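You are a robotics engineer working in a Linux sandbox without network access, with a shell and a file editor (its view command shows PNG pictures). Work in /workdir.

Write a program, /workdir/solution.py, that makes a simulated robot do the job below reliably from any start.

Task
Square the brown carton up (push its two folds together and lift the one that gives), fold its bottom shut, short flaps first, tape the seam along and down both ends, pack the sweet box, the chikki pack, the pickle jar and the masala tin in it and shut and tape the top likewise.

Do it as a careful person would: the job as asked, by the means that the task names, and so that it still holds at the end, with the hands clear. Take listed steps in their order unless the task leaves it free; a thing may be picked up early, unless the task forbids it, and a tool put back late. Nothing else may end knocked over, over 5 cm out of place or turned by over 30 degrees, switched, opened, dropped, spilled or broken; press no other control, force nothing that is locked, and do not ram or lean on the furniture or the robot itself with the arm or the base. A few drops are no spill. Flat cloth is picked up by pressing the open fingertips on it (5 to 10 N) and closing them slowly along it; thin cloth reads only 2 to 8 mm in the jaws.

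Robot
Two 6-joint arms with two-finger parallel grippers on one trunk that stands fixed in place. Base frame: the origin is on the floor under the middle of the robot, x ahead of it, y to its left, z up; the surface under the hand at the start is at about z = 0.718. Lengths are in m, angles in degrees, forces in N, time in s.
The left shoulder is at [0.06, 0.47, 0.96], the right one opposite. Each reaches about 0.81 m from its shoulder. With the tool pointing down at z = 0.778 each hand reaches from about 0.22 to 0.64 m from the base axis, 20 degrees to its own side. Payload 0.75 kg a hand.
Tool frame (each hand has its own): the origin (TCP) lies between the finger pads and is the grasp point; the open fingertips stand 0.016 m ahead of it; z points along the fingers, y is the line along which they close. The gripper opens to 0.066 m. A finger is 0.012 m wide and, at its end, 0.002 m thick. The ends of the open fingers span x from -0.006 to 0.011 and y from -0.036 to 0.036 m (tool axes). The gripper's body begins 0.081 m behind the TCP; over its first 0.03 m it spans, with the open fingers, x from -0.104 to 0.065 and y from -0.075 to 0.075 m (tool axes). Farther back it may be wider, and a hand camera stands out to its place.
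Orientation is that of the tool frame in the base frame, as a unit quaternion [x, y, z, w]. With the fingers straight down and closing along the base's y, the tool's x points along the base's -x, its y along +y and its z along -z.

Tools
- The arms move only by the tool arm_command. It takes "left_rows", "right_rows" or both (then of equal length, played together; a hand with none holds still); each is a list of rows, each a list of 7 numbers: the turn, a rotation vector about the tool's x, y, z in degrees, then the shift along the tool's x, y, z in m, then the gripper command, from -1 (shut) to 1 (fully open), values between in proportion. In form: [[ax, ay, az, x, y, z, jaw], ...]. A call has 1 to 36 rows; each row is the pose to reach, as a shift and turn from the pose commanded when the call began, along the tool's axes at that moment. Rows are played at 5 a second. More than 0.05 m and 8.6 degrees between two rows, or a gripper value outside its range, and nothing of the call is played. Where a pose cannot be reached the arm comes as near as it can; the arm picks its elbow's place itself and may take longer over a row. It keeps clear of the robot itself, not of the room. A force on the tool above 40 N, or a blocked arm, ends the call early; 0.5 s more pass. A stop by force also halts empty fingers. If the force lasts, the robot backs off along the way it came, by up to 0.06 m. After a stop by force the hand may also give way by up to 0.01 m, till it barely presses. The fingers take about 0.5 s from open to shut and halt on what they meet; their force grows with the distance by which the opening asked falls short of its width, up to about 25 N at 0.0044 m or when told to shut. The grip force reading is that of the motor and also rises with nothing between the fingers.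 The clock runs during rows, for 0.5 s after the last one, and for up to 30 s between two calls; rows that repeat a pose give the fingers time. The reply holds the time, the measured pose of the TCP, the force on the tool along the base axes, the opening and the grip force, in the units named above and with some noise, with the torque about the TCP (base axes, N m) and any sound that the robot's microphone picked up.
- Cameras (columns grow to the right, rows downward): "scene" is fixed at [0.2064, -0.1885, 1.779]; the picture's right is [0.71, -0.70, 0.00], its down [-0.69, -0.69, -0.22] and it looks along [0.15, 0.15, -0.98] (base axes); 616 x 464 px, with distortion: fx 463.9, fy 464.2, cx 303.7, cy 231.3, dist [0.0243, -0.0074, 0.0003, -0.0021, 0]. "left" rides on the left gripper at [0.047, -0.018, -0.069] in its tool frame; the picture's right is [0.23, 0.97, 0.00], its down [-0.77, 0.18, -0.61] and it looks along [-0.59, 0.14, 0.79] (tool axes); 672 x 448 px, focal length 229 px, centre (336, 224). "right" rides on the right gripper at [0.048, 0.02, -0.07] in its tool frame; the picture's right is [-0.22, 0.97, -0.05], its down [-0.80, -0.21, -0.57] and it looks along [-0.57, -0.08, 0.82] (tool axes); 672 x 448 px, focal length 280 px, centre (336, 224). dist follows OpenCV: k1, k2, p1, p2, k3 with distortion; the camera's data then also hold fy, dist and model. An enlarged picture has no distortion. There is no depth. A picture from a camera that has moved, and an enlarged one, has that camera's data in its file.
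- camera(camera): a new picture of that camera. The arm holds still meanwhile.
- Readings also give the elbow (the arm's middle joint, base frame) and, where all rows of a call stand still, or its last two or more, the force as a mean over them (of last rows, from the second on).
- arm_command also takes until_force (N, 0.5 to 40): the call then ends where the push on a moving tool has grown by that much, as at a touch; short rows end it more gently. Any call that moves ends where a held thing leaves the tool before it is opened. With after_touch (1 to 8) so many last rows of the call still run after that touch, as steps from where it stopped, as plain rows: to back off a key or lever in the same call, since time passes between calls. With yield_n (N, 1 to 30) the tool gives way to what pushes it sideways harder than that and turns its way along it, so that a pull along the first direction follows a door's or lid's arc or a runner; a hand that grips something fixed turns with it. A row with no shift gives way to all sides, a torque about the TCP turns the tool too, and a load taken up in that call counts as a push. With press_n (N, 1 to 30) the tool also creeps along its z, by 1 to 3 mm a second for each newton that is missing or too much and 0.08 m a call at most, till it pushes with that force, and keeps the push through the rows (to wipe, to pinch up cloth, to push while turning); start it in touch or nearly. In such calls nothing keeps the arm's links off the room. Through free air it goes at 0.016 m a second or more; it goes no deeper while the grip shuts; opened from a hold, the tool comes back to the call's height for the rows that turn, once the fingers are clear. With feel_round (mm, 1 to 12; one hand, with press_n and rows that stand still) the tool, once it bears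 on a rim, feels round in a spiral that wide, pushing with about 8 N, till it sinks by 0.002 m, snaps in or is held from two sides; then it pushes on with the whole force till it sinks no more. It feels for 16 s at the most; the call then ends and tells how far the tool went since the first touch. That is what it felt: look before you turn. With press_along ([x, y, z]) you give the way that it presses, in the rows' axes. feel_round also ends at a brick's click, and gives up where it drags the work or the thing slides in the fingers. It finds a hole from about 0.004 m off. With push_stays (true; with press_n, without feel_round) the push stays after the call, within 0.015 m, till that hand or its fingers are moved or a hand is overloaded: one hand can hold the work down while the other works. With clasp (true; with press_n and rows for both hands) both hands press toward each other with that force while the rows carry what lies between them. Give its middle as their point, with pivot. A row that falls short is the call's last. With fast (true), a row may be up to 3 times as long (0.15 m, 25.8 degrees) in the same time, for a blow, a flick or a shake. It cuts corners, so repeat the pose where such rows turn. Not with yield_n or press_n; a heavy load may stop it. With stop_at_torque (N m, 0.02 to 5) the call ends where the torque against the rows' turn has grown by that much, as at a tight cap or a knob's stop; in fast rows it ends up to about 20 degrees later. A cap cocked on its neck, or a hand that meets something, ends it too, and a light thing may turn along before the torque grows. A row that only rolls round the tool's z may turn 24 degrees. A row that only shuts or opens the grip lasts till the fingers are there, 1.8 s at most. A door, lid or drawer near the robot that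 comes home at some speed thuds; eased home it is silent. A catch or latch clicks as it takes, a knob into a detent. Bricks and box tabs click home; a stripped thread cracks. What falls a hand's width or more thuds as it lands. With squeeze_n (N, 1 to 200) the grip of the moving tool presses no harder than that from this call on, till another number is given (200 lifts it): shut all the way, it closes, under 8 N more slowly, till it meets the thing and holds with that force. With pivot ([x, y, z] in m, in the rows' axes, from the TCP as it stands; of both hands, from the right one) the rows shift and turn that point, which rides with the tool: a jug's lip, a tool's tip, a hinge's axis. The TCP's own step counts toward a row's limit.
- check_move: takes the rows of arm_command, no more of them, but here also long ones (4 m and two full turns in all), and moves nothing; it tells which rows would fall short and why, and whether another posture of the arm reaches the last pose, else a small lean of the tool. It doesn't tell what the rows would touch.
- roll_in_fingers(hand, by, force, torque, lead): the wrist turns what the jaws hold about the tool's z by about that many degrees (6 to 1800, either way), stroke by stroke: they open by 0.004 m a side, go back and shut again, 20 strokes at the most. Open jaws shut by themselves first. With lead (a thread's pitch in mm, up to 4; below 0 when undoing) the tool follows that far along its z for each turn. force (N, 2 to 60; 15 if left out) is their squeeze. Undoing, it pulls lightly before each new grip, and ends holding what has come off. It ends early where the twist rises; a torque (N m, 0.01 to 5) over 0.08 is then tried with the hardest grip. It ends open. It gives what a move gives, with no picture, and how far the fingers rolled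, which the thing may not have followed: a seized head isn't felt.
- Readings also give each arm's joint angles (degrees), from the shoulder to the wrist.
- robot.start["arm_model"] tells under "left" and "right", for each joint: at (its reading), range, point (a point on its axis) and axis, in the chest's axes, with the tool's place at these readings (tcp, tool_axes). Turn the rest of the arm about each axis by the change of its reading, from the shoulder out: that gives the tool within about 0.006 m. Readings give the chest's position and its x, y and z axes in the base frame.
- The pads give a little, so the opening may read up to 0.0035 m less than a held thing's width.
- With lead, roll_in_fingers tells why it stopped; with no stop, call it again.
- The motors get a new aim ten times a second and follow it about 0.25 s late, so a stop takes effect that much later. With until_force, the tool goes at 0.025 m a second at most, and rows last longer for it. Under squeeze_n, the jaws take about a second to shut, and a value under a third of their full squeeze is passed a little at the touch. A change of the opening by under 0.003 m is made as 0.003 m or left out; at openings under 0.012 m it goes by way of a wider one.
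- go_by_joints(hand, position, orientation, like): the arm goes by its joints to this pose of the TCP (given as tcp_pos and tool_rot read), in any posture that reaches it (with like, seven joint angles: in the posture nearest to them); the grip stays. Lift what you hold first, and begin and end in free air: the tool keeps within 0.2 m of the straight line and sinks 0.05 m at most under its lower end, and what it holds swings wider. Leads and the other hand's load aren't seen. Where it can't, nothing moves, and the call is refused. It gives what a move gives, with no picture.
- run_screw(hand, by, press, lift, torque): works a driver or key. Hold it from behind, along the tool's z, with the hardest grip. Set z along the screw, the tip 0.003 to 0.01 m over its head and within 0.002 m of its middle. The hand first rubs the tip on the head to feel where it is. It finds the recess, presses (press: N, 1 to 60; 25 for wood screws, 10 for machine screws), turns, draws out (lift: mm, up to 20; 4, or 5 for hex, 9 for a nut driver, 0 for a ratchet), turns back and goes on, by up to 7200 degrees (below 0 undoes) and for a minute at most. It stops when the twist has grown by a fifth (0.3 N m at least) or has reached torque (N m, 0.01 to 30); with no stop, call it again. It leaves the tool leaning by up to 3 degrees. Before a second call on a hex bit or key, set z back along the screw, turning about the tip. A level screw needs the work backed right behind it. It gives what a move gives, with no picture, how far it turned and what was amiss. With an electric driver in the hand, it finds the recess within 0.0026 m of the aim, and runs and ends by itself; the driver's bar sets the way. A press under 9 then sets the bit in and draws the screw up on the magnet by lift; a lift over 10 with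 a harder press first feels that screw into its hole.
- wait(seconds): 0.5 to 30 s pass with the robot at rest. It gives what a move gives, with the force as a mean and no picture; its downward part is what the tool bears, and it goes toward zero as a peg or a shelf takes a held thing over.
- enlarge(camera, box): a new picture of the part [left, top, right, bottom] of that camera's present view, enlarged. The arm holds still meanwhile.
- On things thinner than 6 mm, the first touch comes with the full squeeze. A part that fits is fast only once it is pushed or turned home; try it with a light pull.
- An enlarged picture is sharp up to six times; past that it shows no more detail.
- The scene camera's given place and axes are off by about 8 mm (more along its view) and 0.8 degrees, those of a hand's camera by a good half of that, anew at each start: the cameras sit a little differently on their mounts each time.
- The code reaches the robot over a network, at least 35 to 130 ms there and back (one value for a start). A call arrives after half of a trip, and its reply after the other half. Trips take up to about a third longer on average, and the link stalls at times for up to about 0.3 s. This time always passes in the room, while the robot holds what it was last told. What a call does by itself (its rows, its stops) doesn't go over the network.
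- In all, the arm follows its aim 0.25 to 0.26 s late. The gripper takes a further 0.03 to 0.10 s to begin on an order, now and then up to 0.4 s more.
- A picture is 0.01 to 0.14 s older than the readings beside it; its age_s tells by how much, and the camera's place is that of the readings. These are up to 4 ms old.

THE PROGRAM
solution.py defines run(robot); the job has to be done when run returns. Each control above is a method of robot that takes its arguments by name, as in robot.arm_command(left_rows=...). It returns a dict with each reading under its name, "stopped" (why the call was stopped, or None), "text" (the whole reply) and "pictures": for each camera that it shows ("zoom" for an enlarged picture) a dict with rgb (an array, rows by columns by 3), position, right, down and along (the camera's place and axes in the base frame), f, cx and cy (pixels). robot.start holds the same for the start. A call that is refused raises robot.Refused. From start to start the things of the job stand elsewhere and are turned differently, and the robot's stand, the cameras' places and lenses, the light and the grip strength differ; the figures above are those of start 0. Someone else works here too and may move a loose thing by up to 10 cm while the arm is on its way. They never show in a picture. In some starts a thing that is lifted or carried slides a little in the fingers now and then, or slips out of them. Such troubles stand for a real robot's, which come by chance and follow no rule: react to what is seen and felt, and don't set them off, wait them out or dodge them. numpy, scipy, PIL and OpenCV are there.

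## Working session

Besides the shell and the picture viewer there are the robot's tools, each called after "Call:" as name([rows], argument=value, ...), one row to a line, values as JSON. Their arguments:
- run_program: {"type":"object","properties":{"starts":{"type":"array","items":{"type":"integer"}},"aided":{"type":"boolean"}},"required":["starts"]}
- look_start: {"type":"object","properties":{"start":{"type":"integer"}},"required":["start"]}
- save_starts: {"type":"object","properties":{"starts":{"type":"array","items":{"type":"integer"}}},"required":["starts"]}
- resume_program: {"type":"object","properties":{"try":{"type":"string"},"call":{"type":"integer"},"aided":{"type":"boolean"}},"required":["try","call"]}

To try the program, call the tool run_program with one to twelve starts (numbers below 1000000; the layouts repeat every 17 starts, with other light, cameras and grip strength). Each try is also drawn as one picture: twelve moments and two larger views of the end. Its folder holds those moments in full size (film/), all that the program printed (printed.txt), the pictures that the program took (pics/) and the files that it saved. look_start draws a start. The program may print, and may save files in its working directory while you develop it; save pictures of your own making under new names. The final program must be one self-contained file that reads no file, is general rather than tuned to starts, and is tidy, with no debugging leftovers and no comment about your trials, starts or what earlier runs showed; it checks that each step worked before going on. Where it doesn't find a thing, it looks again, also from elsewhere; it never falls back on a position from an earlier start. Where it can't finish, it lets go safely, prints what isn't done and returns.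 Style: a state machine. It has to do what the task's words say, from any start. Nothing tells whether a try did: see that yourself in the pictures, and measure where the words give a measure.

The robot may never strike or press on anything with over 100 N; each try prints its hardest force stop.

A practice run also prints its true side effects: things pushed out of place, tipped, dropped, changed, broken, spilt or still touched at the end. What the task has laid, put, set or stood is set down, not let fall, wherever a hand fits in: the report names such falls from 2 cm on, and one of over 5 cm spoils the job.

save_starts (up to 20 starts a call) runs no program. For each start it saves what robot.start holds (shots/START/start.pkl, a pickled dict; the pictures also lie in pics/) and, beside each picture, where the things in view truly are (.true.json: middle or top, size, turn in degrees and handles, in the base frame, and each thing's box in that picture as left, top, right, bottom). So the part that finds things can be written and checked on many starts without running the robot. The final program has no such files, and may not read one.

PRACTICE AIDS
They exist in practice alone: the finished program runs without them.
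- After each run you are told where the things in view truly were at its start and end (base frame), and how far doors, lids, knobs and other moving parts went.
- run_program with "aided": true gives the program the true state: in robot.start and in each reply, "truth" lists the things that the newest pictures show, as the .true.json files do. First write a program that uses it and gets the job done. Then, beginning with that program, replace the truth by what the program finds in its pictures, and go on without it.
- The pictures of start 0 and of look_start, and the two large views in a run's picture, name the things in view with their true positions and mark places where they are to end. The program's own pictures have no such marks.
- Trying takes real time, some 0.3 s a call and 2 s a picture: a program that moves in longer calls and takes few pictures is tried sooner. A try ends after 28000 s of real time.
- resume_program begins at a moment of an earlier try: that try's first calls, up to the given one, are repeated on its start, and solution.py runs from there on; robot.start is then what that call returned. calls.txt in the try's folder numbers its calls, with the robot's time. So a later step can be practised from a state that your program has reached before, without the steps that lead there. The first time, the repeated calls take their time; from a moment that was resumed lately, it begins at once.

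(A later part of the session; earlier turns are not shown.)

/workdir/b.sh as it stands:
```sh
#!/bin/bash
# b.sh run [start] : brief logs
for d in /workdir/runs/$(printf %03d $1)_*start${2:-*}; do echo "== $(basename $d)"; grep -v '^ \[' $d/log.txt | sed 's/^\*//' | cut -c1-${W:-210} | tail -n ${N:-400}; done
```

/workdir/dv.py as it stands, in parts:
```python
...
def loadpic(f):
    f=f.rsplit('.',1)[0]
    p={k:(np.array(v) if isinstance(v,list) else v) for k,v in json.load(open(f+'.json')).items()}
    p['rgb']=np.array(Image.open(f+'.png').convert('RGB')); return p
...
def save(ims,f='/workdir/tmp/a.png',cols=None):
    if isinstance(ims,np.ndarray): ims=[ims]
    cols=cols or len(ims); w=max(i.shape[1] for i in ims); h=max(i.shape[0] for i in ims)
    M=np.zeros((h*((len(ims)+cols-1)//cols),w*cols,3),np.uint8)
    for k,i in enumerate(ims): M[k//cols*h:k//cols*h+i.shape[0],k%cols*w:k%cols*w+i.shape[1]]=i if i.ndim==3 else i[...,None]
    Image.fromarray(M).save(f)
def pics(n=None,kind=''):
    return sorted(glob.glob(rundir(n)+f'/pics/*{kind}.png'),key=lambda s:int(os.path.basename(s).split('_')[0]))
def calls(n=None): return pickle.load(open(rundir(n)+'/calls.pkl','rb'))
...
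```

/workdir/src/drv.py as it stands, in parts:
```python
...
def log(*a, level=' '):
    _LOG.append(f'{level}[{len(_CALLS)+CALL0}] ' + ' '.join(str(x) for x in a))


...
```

Call:
run_program(starts=[1,6,10,14], aided=true)

```text
start 1: the program ran to its end; ended at 413 s after 225 calls; force stops 2, the hardest at 40 N; side effects: none; picture: runs/067_start1/film.png
truly, at the start (base frame, m): brown carton middle [0.385, -0.137, 0.714], turned -73.0 degrees; sweet box middle [0.473, 0.232, 0.731], turned -130.0 degrees; brown carton inside top [0.337, -0.151, 0.791], turned -73.0 degrees; chikki pack middle [0.352, 0.102, 0.726], turned 86.0 degrees; pickle jar middle [0.338, 0.236, 0.741], turned 166.0 degrees; masala tin middle [0.51, 0.071, 0.734], turned -53.0 degrees; brown carton left wall middle [0.374, -0.103, 0.721], turned to 2.0 degrees (shut 90.0, open 0.0); brown carton back wall middle [0.428, -0.28, 0.723], turned to 178.0 degrees (shut 90.0, open 0.0); brown carton front bottom flap middle [0.295, -0.164, 0.714], turned to 0.0 degrees (shut 90.0, open 0.0); brown carton left bottom flap middle [0.288, -0.129, 0.721], turned to 0.0 degrees (shut 90.0, open 0.0); brown carton back bottom flap middle [0.339, -0.307, 0.723], turned to 0.0 degrees (shut 90.0, open 0.0); brown carton left top flap middle [0.46, -0.077, 0.721], turned to 0.0 degrees (shut 90.0, open 0.0); brown carton front top flap middle [0.474, -0.109, 0.714], turned to 0.0 degrees (shut 90.0, open 0.0); brown carton back top flap middle [0.518, -0.252, 0.723], turned to 0.0 degrees (shut 90.0, open 0.0); red tape gun middle [0.523, -0.462, 0.742], turned 29.0 degrees
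truly, at the end (base frame, m): brown carton middle [0.43, -0.035, 0.714], turned -92.0 degrees; sweet box middle [0.562, 0.233, 0.731], turned -60.0 degrees; brown carton inside top [0.38, -0.033, 0.791], turned -92.0 degrees; chikki pack middle [0.407, 0.318, 0.726], turned 120.0 degrees; pickle jar middle [0.312, 0.256, 0.741], turned 166.0 degrees; masala tin middle [0.519, 0.354, 0.734], turned -26.0 degrees; brown carton left wall middle [0.431, 0.0, 0.721], turned to 2.0 degrees (shut 90.0, open 0.0); brown carton right wall middle [0.425, -0.22, 0.717], turned to 2.0 degrees (shut 90.0, open 0.0); brown carton left top flap middle [0.52, -0.002, 0.721], turned to 0.0 degrees (shut 90.0, open 0.0); brown carton left bottom flap middle [0.341, 0.003, 0.721], turned to 0.0 degrees (shut 90.0, open 0.0); brown carton right top flap middle [0.515, -0.222, 0.717], turned to 0.0 degrees (shut 90.0, open 0.0); brown carton back wall middle [0.426, -0.185, 0.723], turned to 178.0 degrees (shut 90.0, open 0.0); brown carton right bottom flap middle [0.335, -0.217, 0.717], turned to 0.0 degrees (shut 90.0, open 0.0); brown carton front top flap middle [0.523, -0.037, 0.714], turned to -0.0 degrees (shut 90.0, open 0.0); brown carton front bottom flap middle [0.336, -0.032, 0.714], turned to 0.0 degrees (shut 90.0, open 0.0); brown carton back top flap middle [0.519, -0.187, 0.723], turned to 0.0 degrees (shut 90.0, open 0.0)
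truly, parts that move: brown carton left wall turns from 90 (shut) to 0 (open) degrees: 2 at the start, 2 to 2 on the way, 2 at the end; brown carton back wall turns from 90 (shut) to 0 (open) degrees: 178 at the start, 178 to 178 on the way, 178 at the end; brown carton front bottom flap turns from 90 (shut) to 0 (open) degrees: 0 at the start, 0 to 0 on the way, 0 at the end; brown carton left bottom flap turns from 90 (shut) to 0 (open) degrees: 0 at the start, 0 to 0 on the way, 0 at the end; brown carton back bottom flap turns from 90 (shut) to 0 (open) degrees: 0 at the start, 0 to 0 on the way, 0 at the end; brown carton left top flap turns from 90 (shut) to 0 (open) degrees: 0 at the start, 0 to 0 on the way, 0 at the end; brown carton front top flap turns from 90 (shut) to 0 (open) degrees: 0 at the start, 0 to 0 on the way, -0 at the end; brown carton back top flap turns from 90 (shut) to 0 (open) degrees: 0 at the start, 0 to 0 on the way, 0 at the end

start 6: the program ran to its end; ended at 1126 s after 634 calls; force stops 6, the hardest at 40 N; side effects: none; picture: runs/067_start6/film.png
truly, at the start (base frame, m): brown carton middle [0.367, -0.234, 0.715], turned -87.0 degrees; sweet box middle [0.343, 0.214, 0.732], turned 165.0 degrees; brown carton inside top [0.317, -0.236, 0.792], turned -87.0 degrees; chikki pack middle [0.452, -0.001, 0.729], turned -155.0 degrees; pickle jar middle [0.335, 0.06, 0.744], turned 174.0 degrees; masala tin middle [0.316, -0.046, 0.738], turned 146.0 degrees; brown carton back wall middle [0.375, -0.383, 0.724], turned to 178.0 degrees (shut 90.0, open 0.0); brown carton back bottom flap middle [0.281, -0.389, 0.724], turned to 0.0 degrees (shut 90.0, open 0.0); brown carton left wall middle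 [0.365, -0.199, 0.722], turned to 2.0 degrees (shut 90.0, open 0.0); brown carton front bottom flap middle [0.273, -0.239, 0.715], turned to 0.0 degrees (shut 90.0, open 0.0); brown carton left bottom flap middle [0.275, -0.204, 0.722], turned to 0.0 degrees (shut 90.0, open 0.0); brown carton left top flap middle [0.454, -0.194, 0.722], turned to 0.0 degrees (shut 90.0, open 0.0); brown carton back top flap middle [0.469, -0.378, 0.724], turned to 0.0 degrees (shut 90.0, open 0.0); brown carton front top flap middle [0.46, -0.228, 0.715], turned to 0.0 degrees (shut 90.0, open 0.0); leaflet middle [0.686, -0.353, 0.846], turned -100.0 degrees; red tape gun middle [0.32, -0.668, 0.742], turned 67.0 degrees
truly, at the end (base frame, m): brown carton middle [0.381, -0.049, 0.771], turned 160.0 degrees; sweet box middle [0.392, 0.031, 0.738], turned -111.0 degrees; chikki pack middle [0.461, 0.007, 0.736], turned -111.0 degrees; pickle jar middle [0.416, 0.054, 0.785], turned 122.0 degrees; masala tin middle [0.395, -0.006, 0.779], turned 103.0 degrees; red tape gun middle [0.321, -0.667, 0.742], turned 69.0 degrees; brown carton back top flap middle [0.422, 0.079, 0.86], turned to 30.1 degrees (shut 90.0, open 0.0); brown carton right top flap middle [0.336, 0.051, 0.82], turned to 94.3 degrees (shut 90.0, open 0.0); brown carton right wall middle [0.3, 0.063, 0.771], turned to 87.4 degrees (shut 90.0, open 0.0); brown carton front top flap middle [0.388, -0.031, 0.859], turned to 31.0 degrees (shut 90.0, open 0.0); brown carton back wall middle [0.428, 0.097, 0.771], turned to 92.6 degrees (shut 90.0, open 0.0); brown carton left top flap middle [0.473, -0.004, 0.82], turned to 94.5 degrees (shut 90.0, open 0.0); brown carton back bottom flap middle [0.415, 0.061, 0.715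], turned to 90.0 degrees (shut 90.0, open 0.0)
truly, parts that move: brown carton back wall turns from 90 (shut) to 0 (open) degrees: 178 at the start, 45 to 178 on the way, 92.6 at the end; brown carton back bottom flap turns from 90 (shut) to 0 (open) degrees: 0 at the start, -7.8 to 90.5 on the way, 90 at the end; brown carton left wall turns from 90 (shut) to 0 (open) degrees: 2 at the start, 2 to 135 on the way, 87.4 at the end; brown carton front bottom flap turns from 90 (shut) to 0 (open) degrees: 0 at the start, -7.4 to 90.5 on the way, 90.1 at the end; brown carton left bottom flap turns from 90 (shut) to 0 (open) degrees: 0 at the start, 0 to 172 on the way, 89.8 at the end; brown carton left top flap turns from 90 (shut) to 0 (open) degrees: 0 at the start, -2.8 to 172 on the way, 94.5 at the end; brown carton back top flap turns from 90 (shut) to 0 (open) degrees: 0 at the start, -150.4 to 90.4 on the way, 30.1 at the end; brown carton front top flap turns from 90 (shut) to 0 (open) degrees: 0 at the start, -149.5 to 90.5 on the way, 31 at the end

start 10: the program ran to its end; ended at 106 s after 50 calls; force stops 0; side effects: none; picture: runs/067_start10/film.png
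truly, at the start (base frame, m): sweet box middle [0.659, 0.233, 0.744], turned 91.0 degrees; brown carton inside top [0.474, -0.138, 0.804], turned -139.0 degrees; chikki pack middle [0.377, 0.261, 0.74], turned -86.0 degrees; pickle jar middle [0.558, 0.279, 0.754], turned -74.0 degrees; masala tin middle [0.445, 0.036, 0.747], turned -119.0 degrees; brown carton back bottom flap middle [0.332, -0.203, 0.736], turned to 0.0 degrees (shut 90.0, open 0.0); brown carton front bottom flap middle [0.445, -0.105, 0.727], turned to 0.0 degrees (shut 90.0, open 0.0); brown carton left bottom flap middle [0.474, -0.085, 0.734], turned to 0.0 degrees (shut 90.0, open 0.0); brown carton back wall middle [0.393, -0.274, 0.736], turned to 178.0 degrees (shut 90.0, open 0.0); brown carton left wall middle [0.533, -0.153, 0.734], turned to 2.0 degrees (shut 90.0, open 0.0); brown carton back top flap middle [0.454, -0.345, 0.736], turned to 0.0 degrees (shut 90.0, open 0.0); brown carton front top flap middle [0.568, -0.247, 0.727], turned to 0.0 degrees (shut 90.0, open 0.0); brown carton left top flap middle [0.592, -0.221, 0.734], turned to 0.0 degrees (shut 90.0, open 0.0)
truly, at the end (base frame, m): sweet box middle [0.659, 0.233, 0.744], turned 91.0 degrees; brown carton inside top [0.474, -0.138, 0.804], turned -139.0 degrees; chikki pack middle [0.377, 0.261, 0.74], turned -86.0 degrees; pickle jar middle [0.558, 0.279, 0.754], turned -74.0 degrees; masala tin middle [0.445, 0.036, 0.747], turned -119.0 degrees; red tape gun middle [0.421, -0.465, 0.754], turned -15.0 degrees; brown carton right top flap middle [0.425, -0.365, 0.73], turned to -0.0 degrees (shut 90.0, open 0.0)
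truly, parts that move: brown carton back bottom flap turns from 90 (shut) to 0 (open) degrees: 0 at the start, 0 to 0 on the way, 0 at the end; brown carton front bottom flap turns from 90 (shut) to 0 (open) degrees: 0 at the start, 0 to 0 on the way, 0 at the end; brown carton left bottom flap turns from 90 (shut) to 0 (open) degrees: 0 at the start, 0 to 0 on the way, 0 at the end; brown carton back wall turns from 90 (shut) to 0 (open) degrees: 178 at the start, 178 to 178 on the way, 178 at the end; brown carton left wall turns from 90 (shut) to 0 (open) degrees: 2 at the start, 2 to 2 on the way, 2 at the end; brown carton back top flap turns from 90 (shut) to 0 (open) degrees: 0 at the start, 0 to 0 on the way, 0 at the end; brown carton front top flap turns from 90 (shut) to 0 (open) degrees: 0 at the start, 0 to 0 on the way, 0 at the end; brown carton left top flap turns from 90 (shut) to 0 (open) degrees: 0 at the start, 0 to 0 on the way, 0 at the end

start 14: the program ran to its end; ended at 240 s after 133 calls; force stops 1, the hardest at 40 N; side effects: none; picture: runs/067_start14/film.png
truly, at the start (base frame, m): brown carton middle [0.339, -0.194, 0.722], turned -103.0 degrees; sweet box middle [0.593, 0.152, 0.739], turned 66.0 degrees; brown carton inside top [0.29, -0.183, 0.799], turned -103.0 degrees; chikki pack middle [0.435, 0.111, 0.734], turned -143.0 degrees; pickle jar middle [0.603, -0.162, 0.75], turned 111.0 degrees; masala tin middle [0.501, -0.078, 0.744], turned 128.0 degrees; brown carton back top flap middle [0.396, -0.362, 0.731], turned to 0.0 degrees (shut 90.0, open 0.0); brown carton back wall middle [0.304, -0.34, 0.731], turned to 178.0 degrees (shut 90.0, open 0.0); brown carton front top flap middle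 [0.43, -0.216, 0.722], turned to 0.0 degrees (shut 90.0, open 0.0); brown carton left top flap middle [0.434, -0.181, 0.729], turned to 0.0 degrees (shut 90.0, open 0.0); brown carton back bottom flap middle [0.213, -0.319, 0.731], turned to 0.0 degrees (shut 90.0, open 0.0); brown carton left wall middle [0.347, -0.16, 0.729], turned to 2.0 degrees (shut 90.0, open 0.0); red tape gun middle [0.422, -0.675, 0.75], turned 60.0 degrees; brown carton left bottom flap middle [0.259, -0.14, 0.729], turned to 0.0 degrees (shut 90.0, open 0.0); brown carton front bottom flap middle [0.247, -0.173, 0.722], turned to 0.0 degrees (shut 90.0, open 0.0); leaflet middle [0.815, -0.273, 0.853], turned -92.0 degrees
truly, at the end (base frame, m): brown carton middle [0.341, -0.188, 0.722], turned -102.0 degrees; sweet box middle [0.593, 0.152, 0.739], turned 66.0 degrees; brown carton inside top [0.292, -0.178, 0.799], turned -102.0 degrees; chikki pack middle [0.519, 0.271, 0.734], turned 150.0 degrees; pickle jar middle [0.397, 0.293, 0.75], turned 172.0 degrees; masala tin middle [0.625, 0.284, 0.744], turned 161.0 degrees; brown carton left wall middle [0.348, -0.154, 0.729], turned to 2.0 degrees (shut 90.0, open 0.0); brown carton back wall middle [0.309, -0.335, 0.731], turned to 178.0 degrees (shut 90.0, open 0.0); brown carton left top flap middle [0.436, -0.173, 0.729], turned to 0.0 degrees (shut 90.0, open 0.0); brown carton left bottom flap middle [0.26, -0.135, 0.729], turned to 0.0 degrees (shut 90.0, open 0.0); brown carton back top flap middle [0.4, -0.355, 0.731], turned to 0.0 degrees (shut 90.0, open 0.0); brown carton front top flap middle [0.432, -0.208, 0.722], turned to -0.0 degrees (shut 90.0, open 0.0); brown carton front bottom flap middle [0.249, -0.168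, 0.722], turned to -0.0 degrees (shut 90.0, open 0.0); brown carton back bottom flap middle [0.217, -0.315, 0.731], turned to 0.0 degrees (shut 90.0, open 0.0); red tape gun middle [0.422, -0.675, 0.75], turned 60.0 degrees
truly, parts that move: brown carton back top flap turns from 90 (shut) to 0 (open) degrees: 0 at the start, 0 to 0 on the way, 0 at the end; brown carton back wall turns from 90 (shut) to 0 (open) degrees: 178 at the start, 178 to 178 on the way, 178 at the end; brown carton front top flap turns from 90 (shut) to 0 (open) degrees: 0 at the start, 0 to 0 on the way, -0 at the end; brown carton left top flap turns from 90 (shut) to 0 (open) degrees: 0 at the start, 0 to 0 on the way, 0 at the end; brown carton back bottom flap turns from 90 (shut) to 0 (open) degrees: 0 at the start, 0 to 0 on the way, 0 at the end; brown carton left wall turns from 90 (shut) to 0 (open) degrees: 2 at the start, 2 to 2 on the way, 2 at the end; brown carton left bottom flap turns from 90 (shut) to 0 (open) degrees: 0 at the start, 0 to 0 on the way, 0 at the end; brown carton front bottom flap turns from 90 (shut) to 0 (open) degrees: 0 at the start, 0 to 0 on the way, -0 at the end
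```

```bash
cd /workdir; for s in 1 10 14; do W=190 ./b.sh 67 $s | grep -v "clear_table t=\|held p\|cal share\|TEXT stopped"; done
```

```text
== 067_start1
[0] #0 survey t=0
[48]   gauge (1 3 3) 17.3
[49]   spot p18 sweet box (111 -12 0) -16
[49]   spot p18 chikki pack (69 19 0) -18
[49]   spot p18 pickle jar (108 29 -0) -3
[49]   spot p18 masala tin (67 -26 1) 36
[49]   spot p1 tape gun (-80 -62 -1) -17
[49]   reach sweet box left (472 233) tilt 0
[51]   spot p19 sweet box (111 -11 0) -17
[55] !! clear_table: a move was stopped: stopped in row 2 (left hand): the force on the tool passed its limit at 40 N (the readings are from after the stop); the commanded pose is now the me
[57]   reach sweet box left (472 234) tilt 0
[61]   spot p20 sweet box (87 -18 0) -17
[61] !! clear_table: the sweet box has been moved ['clear_table:1559', 'make_room:1554', 'move_aside:1358', 'take:1239', 'reach_for:1223']
[61]   reach sweet box left (486 151) tilt 0
[63]   spot p21 sweet box False
[65]   spot p22 sweet box (87 -20 0) -17
[82]   spot p24 sweet box (114 -37 -1) -17
[82]   spot p24 chikki pack (69 19 0) -18
[82]   spot p24 pickle jar (108 29 -0) -3
[82]   spot p24 masala tin (67 -26 1) 36
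[82]   reach chikki pack left (353 104) tilt 0
[84]   spot p25 chikki pack (68 18 0) -18
[100]   spot p27 sweet box (116 -38 0) -17
[100]   spot p27 chikki pack (134 12 0) -18
[100]   spot p27 pickle jar (108 29 -0) -3
[100]   spot p27 masala tin (67 -26 1) 36
[100]   reach pickle jar left (339 237) tilt 0
[102]   spot p28 pickle jar (107 30 -0) -3
[117]   spot p30 sweet box (115 -37 0) -17
[117]   spot p30 chikki pack (134 12 0) -18
[117]   spot p30 pickle jar (113 37 -0) -3
[117]   spot p30 masala tin (67 -26 1) 36
[117]   reach masala tin left (511 76) tilt 15
[119]   spot p31 masala tin (64 -27 1) 36
[136]   spot p32 sweet box (115 -38 -0) -18
[136]   spot p32 chikki pack (134 12 0) -18
[136]   spot p32 pickle jar (113 37 -0) -3
[136]   spot p32 masala tin (149 -20 1) 36
[136]   reach tape gun right (553 -433) tilt 0
[140]   spot p33 tape gun (-80 -61 -1) -17
[151]   spot p35 tape gun (-91 -75 -1) -17
[153]   spot p37 sweet box (115 -38 -0) -17
[153]   spot p37 chikki pack (134 12 0) -18
[153]   spot p37 pickle jar (113 37 -0) -3
[153]   spot p37 masala tin (149 -20 1) 36
[153] #9 slide_flat t=272
[159]   see4 p38 (387 -134) [-73   2] s0.99 err(0 -1 -1) max47 | 
[172]   see4 p42 (431 -32) [-91   1] s0.99 err(9 1 -1) max34 | 
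[172] #11 slide_flat t=305
[175]   see4 p45 (431 -32) [-91   1] s1.00 err(9 1 -1) max34 | 
[175] #12 calibrate t=305
[208]   gauge (1 3 2) -1.3
[208] #13 square t=382
[213]   see4 p61 (431 -32) [-91   2] s1.00 err(2 -2 -1) max6 | 
[221] !! square: a move was stopped: stopped in row 4 (right hand): the force on the tool passed its limit at 40 N (the readings are from after the stop); the commanded pose is now the measu
[225] #14 square t=413
[225] undone 8
== 067_start10
[0] #0 survey t=0
[50] Traceback (most recent call last):
  File "solution.py", line 2237, in run
    state = J.step(state)
  File "solution.py", line 2000, in step
    return state()
  File "solution.py", line 1527, in survey
    flat = eyes.calibrate([scene, *views['left'], *views['right']], flat)
  File "solution.py", line 2121, in <lambda>
    setattr(cls, name, lambda self, *a, **k: g(f, self, *a, **k))
                                             ~^^^^^^^^^^^^^^^^^^
  File "solution.py", line 2170, in _
    p = optimize.least_squares(lambda p: np.concatenate([apply(lying(*p), FLAT[i].mean(0)) - spy.truth[n]['centre'] for i, n in enumerate(PARTS) if n in spy.fresh]), [0.45, 0, -90, 0.71]).x
        ~~~~~~~~~~~~~~~~~~~~~~^^^^^^^^^^^^^^^^^^^^^^^^^^^^^^^^^^^^^^^^^^^^^^^^^^^^^^^^^^^^^^^^^^^^^^^^^^^^^^^^^^^^^^^^^^^^^^^^^^^^^^^^^^^^^^^^^^^^^^^^^^^^^^^^^^^^^^^^^^^^^^^^^^^^^^^^^^^^^
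    return func(*args, **kwargs)
    vector_fun = VectorFunction(
        fun_wrapped,
    ...<6 lines>...
        workers=workers
    )
    self._update_fun()
    ~~~~~~~~~~~~~~~~^^
    self.f = self.fun_wrapped(xp_copy(self.x))
             ~~~~~~~~~~~~~~~~^^^^^^^^^^^^^^^^^
    return np.atleast_1d(self.fun(x))
                         ~~~~~~~~^^^
    return self.f(x, *self.args, **self.kwargs)
           ~~~~~~^^^^^^^^^^^^^^^^^^^^^^^^^^^^^^
  File "solution.py", line 2170, in <lambda>
    p = optimize.least_squares(lambda p: np.concatenate([apply(lying(*p), FLAT[i].mean(0)) - spy.truth[n]['centre'] for i, n in enumerate(PARTS) if n in spy.fresh]), [0.45, 0, -90, 0.71]).x
                                         ~~~~~~~~~~~~~~^^^^^^^^^^^^^^^^^^^^^^^^^^^^^^^^^^^^^^^^^^^^^^^^^^^^^^^^^^^^^^^^^^^^^^^^^^^^^^^^^^^^^^^^^^^^^^^^^^^^^^^^^^^^^
ValueError: need at least one array to concatenate

== 067_start14
[0] #0 survey t=0
[44]   gauge (-1 3 1) 0.7
[46]   reach chikki pack left (433 114) tilt 0
[48]   spot p20 chikki pack (4 -3 -0) -1
[65]   reach pickle jar right (603 -159) tilt 15
[82]   reach pickle jar left (335 80) tilt 0
[98]   spot p29 pickle jar (5 0 -1) 68
[98]   reach masala tin left (500 -74) tilt 42
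[115]   spot p31 pickle jar (5 -0 -1) 68
[115]   spot p31 masala tin (5 -3 -1) 51
[115] #6 slide_flat t=219
[120]   see4 p32 (339 -192) [-103    3] s0.93 err(1 -0 0) max3 | 
[127] !! slide_flat: a move was stopped: stopped in row 6 (right hand): the force on the tool passed its limit at 40 N (the readings are from after the stop); the commanded pose is now the m
[128] REFUSED arm_command 1.003030303030303 is not a number from -1 to 1
[128] !! letting go: 1.003030303030303 is not a number from -1 to 1 ['let_go:1983', 'grip:678', 'play:617', 'g:2044', 'call:68', '_answer:54']
[129] REFUSED arm_command 1.003030303030303 is not a number from -1 to 1
[129] !! letting go: 1.003030303030303 is not a number from -1 to 1 ['let_go:1983', 'grip:678', 'play:617', 'g:2044', 'call:68', '_answer:54']
[130] REFUSED arm_command 1.003030303030303 is not a number from -1 to 1
[130] !! letting go: 1.003030303030303 is not a number from -1 to 1 ['let_go:1990', 'play:617', 'g:2044', 'call:68', '_answer:54']
[130] #7 slide_flat t=239
[131] REFUSED arm_command 1.003030303030303 is not a number from -1 to 1
[131] !! slide_flat: 1.003030303030303 is not a number from -1 to 1 ['slide_flat:1567', 'inspect:1467', 'travel:776', 'play:617', 'g:2044', 'call:68', '_answer:54']
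[131] #8 slide_flat t=239
[133] REFUSED arm_command 1.003030303030303 is not a number from -1 to 1
[133] !! slide_flat: 1.003030303030303 is not a number from -1 to 1 ['slide_flat:1567', 'inspect:1467', 'travel:776', 'play:617', 'g:2044', 'call:68', '_answer:54']
[133] #9 slide_flat t=240
[133] undone 8
```

```bash
cd /workdir && cat > l.sh <<'E'
#!/bin/bash
# l.sh run start from to : full log lines
awk -v a=$3 -v b=$4 '{n=$0; sub(/^.\[/,"",n); n=n+0; if(n>=a&&n<=b)print}' /workdir/runs/$(printf %03d $1)_*start$2/log.txt | grep -av '\] pic \|TEXT stopped' | cut -c2-${W:-200}
E
chmod +x l.sh; W=90 ./l.sh 67 1 50 60; python3 - <<'E'
from dv import *
c=calls((67,1))
for i in range(48,62):
    n,k,r=c[i]; print(i+1,n,r.get('time_s'),[(t['centre'],t['yaw']) for t in r.get('truth',[]) if 'sweet' in t['name']])
E
W=120 ./l.sh 67 1 214 224; W=80 ./l.sh 67 14 121 127
```

```text
[50] reach_for L(454 209 109)e(1 -0 -1)w66F(3 -1 6)  
[51]   spot p19 sweet box (111 -11 0) -17
[52] reach_for L(473 234 65)e(1 -0 1)w66F(3 -3 5)  
[53] reach_for L(477 231 33)e(4 -2 14)w65F(-7 4 21)  
[54] reach_for L(478 231 33)e(5 -3 13)w64F(-11 6 30)  
[55] reach_for L(478 230 33)e(-1 0 0)w65F(6 -4 6)  
[55] !! clear_table: a move was stopped: stopped in row 2 (left hand): the force on the t
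[56] let_go L(479 230 34)e(-0 0 1)w66F(-5 4 -6)  
[57] let_go L(481 229 91)e(2 -1 8)w66F(-3 2 -8)  
[57] #2 clear_table t=116
[57]   reach sweet box left (472 234) tilt 0
[58] reach_for L(481 229 91)e(2 -1 8)w66F(-3 1 -8)  
[60] reach_for L(453 211 110)e(0 0 0)w66F(15 -9 -6)  
49 enlarge None [([0.473, 0.232, 0.731], -130.0)]
50 arm_command 106.9 [([0.473, 0.232, 0.731], -130.0)]
51 camera None [([0.473, 0.232, 0.731], -130.0)]
52 arm_command 108.6 [([0.477, 0.201, 0.731], -130.0)]
53 arm_command 110.5 [([0.484, 0.149, 0.731], -130.0)]
54 arm_command 111.4 [([0.485, 0.149, 0.73], -130.0)]
55 arm_command 112.5 [([0.486, 0.148, 0.731], -130.0)]
56 arm_command 113.9 [([0.487, 0.148, 0.731], -130.0)]
57 arm_command 115.6 [([0.487, 0.148, 0.731], -130.0)]
58 arm_command 117.5 [([0.487, 0.148, 0.731], -130.0)]
59 go_by_joints 118.3 [([0.487, 0.148, 0.731], -130.0)]
60 arm_command 119.7 [([0.487, 0.148, 0.731], -130.0)]
61 camera None [([0.487, 0.148, 0.731], -130.0)]
62 arm_command 122.3 [([0.487, 0.148, 0.731], -130.0)]
[214] approach L(433 100 40)e(-1 0 -1)w66F(-14 11 3) C?(430 -130 721) y-92 t0  
[215] approach R(418 -312 33)e(-6 1 -10)w66F(-10 1 6) C?(430 -130 721) y-92 t0  
[216] approach R(422 -312 40)e(-2 0 -2)w66F(3 2 -8) C?(430 -130 721) y-92 t0  
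[217] approach R(422 -313 41)e(-2 -0 -1)w66F(-2 0 -8) C?(430 -130 721) y-92 t0  
[218] approach R(425 -313 43)e(0 -0 0)w66F(-3 -0 -8) C?(430 -130 721) y-92 t0  
[219]   see3 p64 (431 -32) [-91] s0.99 err(1 -0 -1) max6 | 
[220] square L(433 100 0)e(-1 1 -0)w66F(-13 10 5) R(424 -313 4)e(0 -0 1)w66F(-10 -2 10) C?(430 -130 721) y-92 t0  
[221] square L(435 95 -0)e(0 0 1)w66F(8 -8 2) R(429 -310 4)e(-0 0 0)w66F(-2 -0 1) C?(430 -130 721) y-92 t0  
[221] !! square: a move was stopped: stopped in row 4 (right hand): the force on the tool passed its limit at 40 N (the
[222] let_go L(435 95 -0)e(-0 0 1)w66F(7 -7 -7) C?(430 -130 721) y-92 t0  
[223] let_go R(429 -311 4)e(-1 -0 1)w66F(-2 1 -6) C?(430 -130 721) y-92 t0  
[224] let_go R(432 -328 55)e(3 -0 4)w66F(10 1 -10) C?(430 -130 721) y-92 t0  
[121] approach L(355 -127 60)e(-1 0 -1)w66F(-11 20 4)  
[122] approach R(298 -385 57)e(0 -2 -1)w66F(2 2 6)  
[123] approach L(357 -127 60)e(1 1 -0)w66F(-12 22 3) R(296 -384 59)e(-2 -1 1)w6
[124] approach R(298 -383 58)e(0 -0 0)w66F(-8 -4 6)  
[125]   see3 p35 (339 -192) [-103] s0.82 err(1 -0 0) max3 | 
[126] slide_flat L(358 -127 15)e(2 0 4)w66F(-10 19 11) R(299 -382 11)e(1 1 3)w6
[127] slide_flat L(360 -124 21)e(-0 0 1)w66F(-10 19 3) R(305 -376 11)e(-1 -0 0)
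[127] !! slide_flat: a move was stopped: stopped in row 6 (right hand): the for
```

```bash
cd /workdir && for d in 066_start0 066_start2 066_start7 066_start12 067_start1 067_start6 067_start14; do echo $d; grep -a "\] slide_flat [LR]" runs/$d/log.txt | cut -c1-105 | sed 's/ C?*(.*//'; done; grep -a "TEXT" runs/067_start14/log.txt | cut -c1-300; python3 - <<'E'
from dv import *
c=calls((67,14)); k=c[126][1]
print(np.array(k['right_rows'])[:7].round(3))
E
```

```text
066_start0
 [99] slide_flat L(377 -53 11)e(-1 0 2)w66F(-12 20 7) R(477 -297 11)e(1 -1 3)w66F(-4 -1 8)  
 [100] slide_flat L(429 -7 9)e(-3 -2 -0)w66F(-14 13 12) R(440 -271 12)e(6 -4 4)w66F(10 0 1)  
 [101] slide_flat L(432 -3 58)e(1 2 -1)w66F(-0 1 -7) R(433 -268 57)e(-2 -1 -1)w66F(-1 -0 -8)  
066_start2
 [119] slide_flat L(369 -15 9)e(-1 -1 1)w66F(-12 20 7) R(487 -266 11)e(0 -0 3)w66F(-12 -5 8)
 [120] slide_flat L(344 34 9)e(1 -2 1)w66F(11 -17 -2) R(439 -228 12)e(5 -2 4)w65F(13 4 2)
 [121] slide_flat L(343 37 57)e(-0 1 -1)w66F(-1 1 -7) R(435 -226 60)e(1 0 2)w66F(11 6 -6)
066_start7
 [114] slide_flat L(301 -20 10)e(-1 0 2)w66F(0 -1 8) R(263 -293 12)e(0 -0 4)w66F(-4 -4 21)
 [115] slide_flat L(339 -6 10)e(-5 -2 2)w66F(-8 8 14) R(427 -266 12)e(-5 -1 4)w66F(-21 -9 22)
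 [116] slide_flat L(345 -3 58)e(1 1 -0)w66F(0 0 -7) R(431 -267 56)e(-2 -1 -2)w66F(-2 -2 -8)
066_start12
 [119] slide_flat L(314 -51 9)e(-0 -0 1)w66F(-11 21 9) R(522 -204 12)e(-2 4 4)w66F(-5 -3 7)
 [120] slide_flat L(427 22 8)e(-4 -3 0)w66F(-17 18 13) R(439 -238 12)e(4 -0 4)w66F(13 5 -2)
 [121] slide_flat L(430 25 57)e(-0 0 -1)w66F(-2 2 -7) R(433 -239 57)e(-2 -1 -1)w66F(-1 -2 -9)
 [136] slide_flat L(423 22 10)e(-2 -1 2)w66F(3 -4 8) R(447 -237 11)e(2 1 3)w66F(-2 -1 11)
 [137] slide_flat L(427 22 9)e(-6 -4 1)w66F(-11 11 12) R(442 -237 12)e(8 -1 4)w66F(16 6 1)
 [138] slide_flat L(432 26 59)e(-1 1 1)w66F(-3 3 -7) R(432 -234 56)e(-2 2 -2)w66F(-2 -1 -9)
067_start1
 [165] slide_flat L(370 -72 13)e(0 -1 4)w66F(-13 23 8) R(448 -319 10)e(-1 2 2)w66F(-6 -3 13)
 [166] slide_flat L(431 31 14)e(-1 -4 4)w66F(12 -16 1) R(437 -231 10)e(3 -4 2)w65F(-10 -16 24)
 [167] slide_flat L(433 35 61)e(1 -0 1)w66F(8 -10 -7) R(429 -226 49)e(-5 1 -9)w66F(-2 -2 -9)
067_start6
 [120] slide_flat R(367 -309 11)e(-1 -2 3)w66F(-11 -6 19)  
 [121] slide_flat R(416 -197 12)e(2 -5 4)w66F(-12 -13 21)  
 [122] slide_flat R(414 -191 55)e(0 -0 -3)w66F(-1 -1 -7)  
 [133] slide_flat L(392 -57 11)e(-0 -1 2)w66F(-9 15 7) R(387 -321 11)e(1 1 3)w66F(-4 -2 11)  
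 [134] slide_flat L(390 -8 11)e(-3 -4 1)w66F(9 -17 -1) R(431 -268 11)e(-2 -2 3)w66F(-14 -9 18)  
 [135] slide_flat L(392 -1 56)e(-1 3 -3)w66F(0 -0 -7) R(433 -265 57)e(-1 1 -1)w66F(2 1 -8)  
067_start14
 [126] slide_flat L(358 -127 15)e(2 0 4)w66F(-10 19 11) R(299 -382 11)e(1 1 3)w66F(-1 -3 24)  
 [127] slide_flat L(360 -124 21)e(-0 0 1)w66F(-10 19 3) R(305 -376 11)e(-1 -0 0)w66F(3 3 2)  
*[127] TEXT stopped in row 6 (right hand): the force on the tool passed its limit at 40 N (the readings are from after the stop); the commanded pose is now the measured one
[[-0.145  0.493  0.001  0.002  0.001  0.002  1.   ]
 [-0.145  0.493  0.001  0.002  0.001  0.002  1.   ]
 [-0.094  0.548 -0.549 -0.007  0.     0.001  1.   ]
 [-0.052  0.559 -1.093 -0.014  0.001  0.002  1.   ]
 [-0.011  0.57  -1.652 -0.022  0.001  0.002  1.   ]
 [ 0.03   0.58  -2.191 -0.029  0.002  0.002  1.   ]
 [ 0.07   0.59  -2.727 -0.036  0.002  0.002  1.   ]]
```

```bash
cd /workdir && W=170 ./b.sh 67 6 | grep -v "clear_table t=\|cal share\|TEXT stopped" | sed 's/a move was stopped: stopped in row \([0-9]*\) (\([a-z]*\) hand).*/STOP \2/' | awk '/stand_up/{f=1} f'
```

```text
[225] #14 stand_up t=426
[234] #15 fold_bottom_shorts t=446
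[239]   see12 p71 (392 -42) [-89 100  -2  -1   1   1   0   1   1   0] s0.92 err(1 -1 -1) max3 | LW=80
[260] #16 fold_bottom_shorts t=485
[267]   see12 p75 (389 -43) [-91  88  -2  74   1  74   1   1   1  -1] s0.92 err(1 -1 -1) max3 | LBF=74 LW=92 RBF=75
[267] #17 crease_bottom_shorts t=494
[270]   see12 p78 (389 -43) [-91  88  -2  73   1  75   1   2   1  -1] s0.92 err(1 -1 -1) max3 | LBF=74 LW=92 RBF=75
[282] #18 fold_longs t=517
[288]   see12 p82 (390 -44) [-91  90  -2  93   2  93   1   2   1  -1] s0.93 err(1 -1 -1) max3 | LBF=95 LW=89 RBF=95
[296] #19 fold_longs t=544
[301]   see12 p86 (382 -92) [-15  93  -1  90   1  88  -1   2   3   0] s0.94 err(-1 -2 -0) max5 | LBF=95 LW=87 RBF=95
[317]   see12 p90 (382 -94) [-15  93  91  90  83  88  -2   1   3   0] s0.76 err(0 -0 -0) max5 | BBF=90 FBF=90 LBF=95 LW=87 RBF=95
[317] #20 take_gun t=580
[317]   reach tape gun right (318 -633) tilt 44
[320]   spot p93 tape gun (-5 2 0) -1
[325] #21 tape t=596
[330]   held p95 tape gun s0.75 (2 0 4) [-0.4 -4.8  0.1] err (0 1 -5) (-1 -2 0)
[332]   held p96 tape gun s0.77 (0 0 -0) [-0.3  0.2 -0.1] err (-0 -2 0) (0 -2 0)
[343]   held p97 tape gun s0.80 (-6 -0 -4) [0.4 3.7 0.1] err (-2 -4 9) (-1 -2 0)
[350]   held p98 tape gun s0.78 (0 -0 0) [ 0.3 -0.6 -0.1] err (-1 -2 -0) (-1 -2 0)
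[361]   held p99 tape gun s0.86 (0 0 -1) [ 0.6 -1.3 -0.1] err (-0 -1 1) (-0 -1 0)
[375]   held p100 tape gun s0.89 (-4 -0 -5) [ 1.1 -0.1  1.3] err (-5 2 2) (1 1 -0)
[384] HEARD snap
[391]   held p101 tape gun s0.83 (1 1 0) [ 1.   0.1 -2.9] err (-7 1 1) (-6 1 0)
[396] #22 check_tape t=702
[401]   see12 p102 (381 -93) [-15  93  89  90  83  88  -1   2   3   0] s0.94 err(-0 -2 -0) max6 | BBF=90 FBF=90 LBF=95 LW=88 RBF=95
[401] #23 turn_over t=713
[403]   spot p105 pickle jar (6 -1 -1) 5
[403]   spot p105 masala tin (4 -3 -2) 33
[407]   see12 p106 (381 -93) [-15  93  86  90  82  88  -1   2   3   0] s0.95 err(-1 -2 -0) max6 | BBF=90 FBF=90 LBF=95 LW=88 RBF=95
[420] #24 spread_longs t=761
[426]   see8 p110 (400 20) [-20  88   3   0   0   2] s0.94 err(2 -0 0) max4 | BBF=90? FBF=90? LBF=92? LW=87? RBF=94
[442] #25 spread_longs t=801
[447]   see8 p114 (399 20) [-20  87 -78   0 -79   8] s0.94 err(2 -0 0) max7 | BBF=90? BTF=-78 FBF=90? FTF=-77 LBF=92? LW=87? RBF=92
[447] #26 pack t=811
[449]   spot p117 pickle jar (6 -1 -1) 5
[449]   spot p117 masala tin (4 -3 -2) 33
[453]   see8 p118 (399 20) [-20  87 -78   0 -79   8] s0.94 err(2 -0 0) max7 | BBF=90? BTF=-78 FBF=90? FTF=-77 LBF=92? LW=87? RBF=92
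[453]   reach sweet box left (370 259) tilt 0
[455]   spot p121 sweet box (5 -0 -1) 0
[462]   held p122 sweet box s1.00 (1 -0 2) [ 0.3 -0.7  0.6] err (1 -2 -1) (1 -2 1)
[470] #27 pack t=851
[472]   spot p124 pickle jar (6 -1 -1) 5
[472]   spot p124 masala tin (6 -3 -2) 33
[477]   see8 p125 (399 20) [-20  87 -78   0 -79   7] s0.94 err(2 -0 0) max7 | BBF=90? BTF=-78 FBF=90? FTF=-77 LBF=92? LW=87? RBF=90
[477]   reach chikki pack left (565 221) tilt 0
[479]   spot p128 chikki pack (5 -3 -2) 0
[487]   held p129 chikki pack s1.00 (-1 -0 1) [ 0.3 -1.3  0.5] err (1 -4 -1) (1 -3 -0)
[496] #28 pack t=894
[498]   spot p131 pickle jar (6 -1 -1) 5
[498]   spot p131 masala tin (6 -3 -2) 33
[503]   see8 p132 (398 21) [-21  87 -78  -1 -79   8] s0.94 err(2 -1 0) max7 | BBF=90? BTF=-78 FBF=90? FTF=-77 LBF=90? LW=87? RBF=90
[503]   reach pickle jar left (479 298) tilt 10
[505]   spot p135 pickle jar (6 -2 -1) 5
[513]   held p136 pickle jar s0.93 (0 -0 1) [ 0.1  0.6 -0. ] err (1 -1 -1) (1 -1 0)
[523] #29 pack t=936
[525]   spot p138 masala tin (6 -3 -2) 33
[530]   see8 p139 (398 21) [-21  87 -78  -1 -79   9] s0.95 err(2 -1 0) max8 | BBF=90? BTF=-78 FBF=90? FTF=-77 LBF=90? LW=87? RBF=90
[530]   reach masala tin left (623 288) tilt 10
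[532]   spot p142 masala tin (7 -5 -2) 33
[548] #30 pack t=978
[548] #31 fold_top_shorts t=978
[553]   see8 p144 (398 21) [-21  87 -78  -1 -79   9] s0.94 err(2 -1 0) max8 | BBF=90? BTF=-78 FBF=90? FTF=-77 LBF=90? LW=87? RBF=90
[569] #32 fold_longs t=1009
[574]   see8 p148 (397 21) [-21  87 -78  96 -79  95] s0.97 err(2 -1 0) max3 | BBF=90? BTF=-78 FBF=90? FTF=-77 LBF=90? LTF=94 LW=87? RBF=90 RTF=94
[599]   see8 p152 (397 23) [-20  88  90 104  94  95] s0.86 err(2 2 0) max7 | BBF=90 BTF=90 FBF=90 FTF=90 LBF=90 LTF=94 LW=87 RBF=90 RTF=94
[599] #33 take_gun t=1057
[599]   reach tape gun right (317 -632) tilt 44
[602]   spot p155 tape gun (-5 2 0) 0
[607] #34 tape t=1073
[612]   held p157 tape gun s0.81 (3 1 4) [-1.2 -4.3 -0.2] err (2 2 -6) (1 -2 -1)
[613] !! tape: STOP right
[616] !! letting go: STOP right
[618] !! letting go: STOP right
[620] !! letting go: STOP right
[620] #35 fold_longs t=1099
[623] !! fold_longs: STOP right
[626] !! letting go: STOP right
[630]   held p158 tape gun s0.84 (0 -0 0) [ 1.  -1.6 -0.1] err (-7 0 0) (-6 -0 1)
[634] #36 fold_longs t=1126
[634] undone 2
```

```bash
cd /workdir && ./l.sh 67 6 607 634 | sed 's/C?*([-0-9 ]*) y[-0-9]* t[0-9]*//; s/[A-Z]*=[-0-9]*?* //g' | cut -c1-150; python3 - <<'E'
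from dv import *
c=calls((67,6))
for i in range(607,616):
    n,k,r=c[i]; print(i+1,n,r.get('right_joint angles'),len(k.get('right_rows',[])),(r.get('stopped') or '')[:30])
P=pics((67,6)); save([loadpic(P[i])['rgb'] for i in (-8,-2)])
print(P[-8:],len(P))
E
```

```text
[607] take R(317 -698 69)e(-1 1 -2)w22F(4 -9 -12)  load(315 -669 87) y69 t1
[607] #34 tape t=1073
[609] tape R(506 0 343)e(-1 -0 1)w22F(-15 -15 -10)  load(522 -26 332) y-35 t84
[610] roll R(519 -6 298)e(-1 -2 3)w22F(1 2 2)  load(535 -33 285) y-38 t84
[611] roll R(562 -22 243)e(-2 -2 0)w22F(-24 -16 -9)  load(573 -47 223) y-88 t84
[612]   held p157 tape gun s0.81 (3 1 4) [-1.2 -4.3 -0.2] err (2 2 -6) (1 -2 -1)
[613] roll R(554 -18 212)e(0 -1 1)w22F(-19 -13 -7)  load(565 -42 191) y-103 t84
[613] !! tape: a move was stopped: stopped in row 2 (right hand): the force on the tool passed its limit at 40 N (the readings are from after the stop
[614] let_go R(556 -19 260)e(2 -1 -1)w22F(8 5 -12)  load(567 -43 239) y-100 t84
[615] let_go L(369 20 179)e(4 0 8)w66F(10 -10 -8)  load(567 -43 239) y-100 t84
[616] set_down R(565 -38 254)e(-1 -0 -0)w22F(-16 -9 -7)  load(573 -63 234) y-123 t83
[616] !! letting go: a move was stopped: stopped in row 4 (right hand): the force on the tool passed its limit at 40 N (the readings are from after th
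[617] let_go R(565 -36 330)e(-1 1 25)w22F(-24 -14 -13)  load(572 -62 308) y-112 t85
[618] set_down R(579 -64 309)e(-0 0 1)w22F(-25 -12 -12)  load(584 -90 287) y-140 t82
[618] !! letting go: a move was stopped: stopped in row 4 (right hand): the force on the tool passed its limit at 40 N (the readings are from after th
[620] set_down R(585 -78 285)e(-1 -0 1)w22F(-13 -7 -9)  load(587 -104 264) y-146 t80
[620] !! letting go: a move was stopped: stopped in row 3 (right hand): the force on the tool passed its limit at 40 N (the readings are from after th
[620] #35 fold_longs t=1099
[621] inspect L(243 257 348)e(5 0 -4)w66F(6 -5 5)  load(587 -104 266) y-146 t80
[623] inspect R(581 -79 273)e(-1 -0 1)w22F(-14 -8 -6)  load(583 -106 253) y-145 t78
[623] !! fold_longs: a move was stopped: stopped in row 3 (right hand): the force on the tool passed its limit at 40 N (the readings are from after th
[624] let_go R(577 -94 340)e(0 -2 19)w22F(-16 -8 -8)  load(578 -123 318) y-146 t80
[626] set_down R(594 -131 295)e(0 -0 1)w22F(-18 -8 -10)  load(590 -159 275) y-158 t74
[626] !! letting go: a move was stopped: stopped in row 5 (right hand): the force on the tool passed its limit at 40 N (the readings are from after th
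[629] set_down R(320 -698 61)e(-0 -1 1)w22F(1 -2 1)  load(317 -670 80) y68 t2
[630]   held p158 tape gun s0.84 (0 -0 0) [ 1.  -1.6 -0.1] err (-7 0 0) (-6 -0 1)
[631] set_down R(319 -698 26)e(-1 -1 1)w22F(-5 8 3)  load(316 -669 45) y69 t1
[632] set_down R(320 -699 11)e(-0 -2 3)w22F(-7 10 8)  load(317 -670 30) y69 t1
[633] release R(321 -699 9)e(1 -2 1)w66F(-4 4 6)  
[634] set_down R(319 -696 78)e(-1 1 -2)w66F(5 -10 -10)  
[634] #36 fold_longs t=1126
[634] undone 2
608 arm_command [-9.3, 17.4, 0.0, 80.8, 16.6, 61.7, 6.8] 26 
609 arm_command [46.3, 28.8, 0.0, 57.6, -0.6, 46.3, -30.1] 25 
610 arm_command [43.3, 31.2, 0.0, 61.4, 6.8, 41.8, -33.9] 5 
611 arm_command [34.4, 45.0, 0.0, 45.4, 26.9, 54.6, -42.6] 7 
612 camera None 0 
613 arm_command [34.5, 45.3, 0.0, 51.0, 31.1, 50.2, -46.5] 2 stopped in row 2 (right hand):
614 arm_command [34.4, 44.8, 0.0, 42.7, 28.2, 57.7, -41.7] 6 
615 arm_command [34.4, 44.8, 0.0, 42.7, 28.2, 57.8, -41.6] 0 
616 arm_command [32.5, 44.8, 0.0, 43.0, 28.1, 59.4, -39.5] 24 stopped in row 4 (right hand):
['/workdir/runs/067_start6/pics/634_zoom.png', '/workdir/runs/067_start6/pics/652_zoom.png', '/workdir/runs/067_start6/pics/653_left.png', '/workdir/runs/067_start6/pics/654_right.png', '/workdir/runs/067_start6/pics/656_right.png', '/workdir/runs/067_start6/pics/657_scene.png', '/workdir/runs/067_start6/pics/667_right.png', '/workdir/runs/067_start6/pics/686_right.png'] 161
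```

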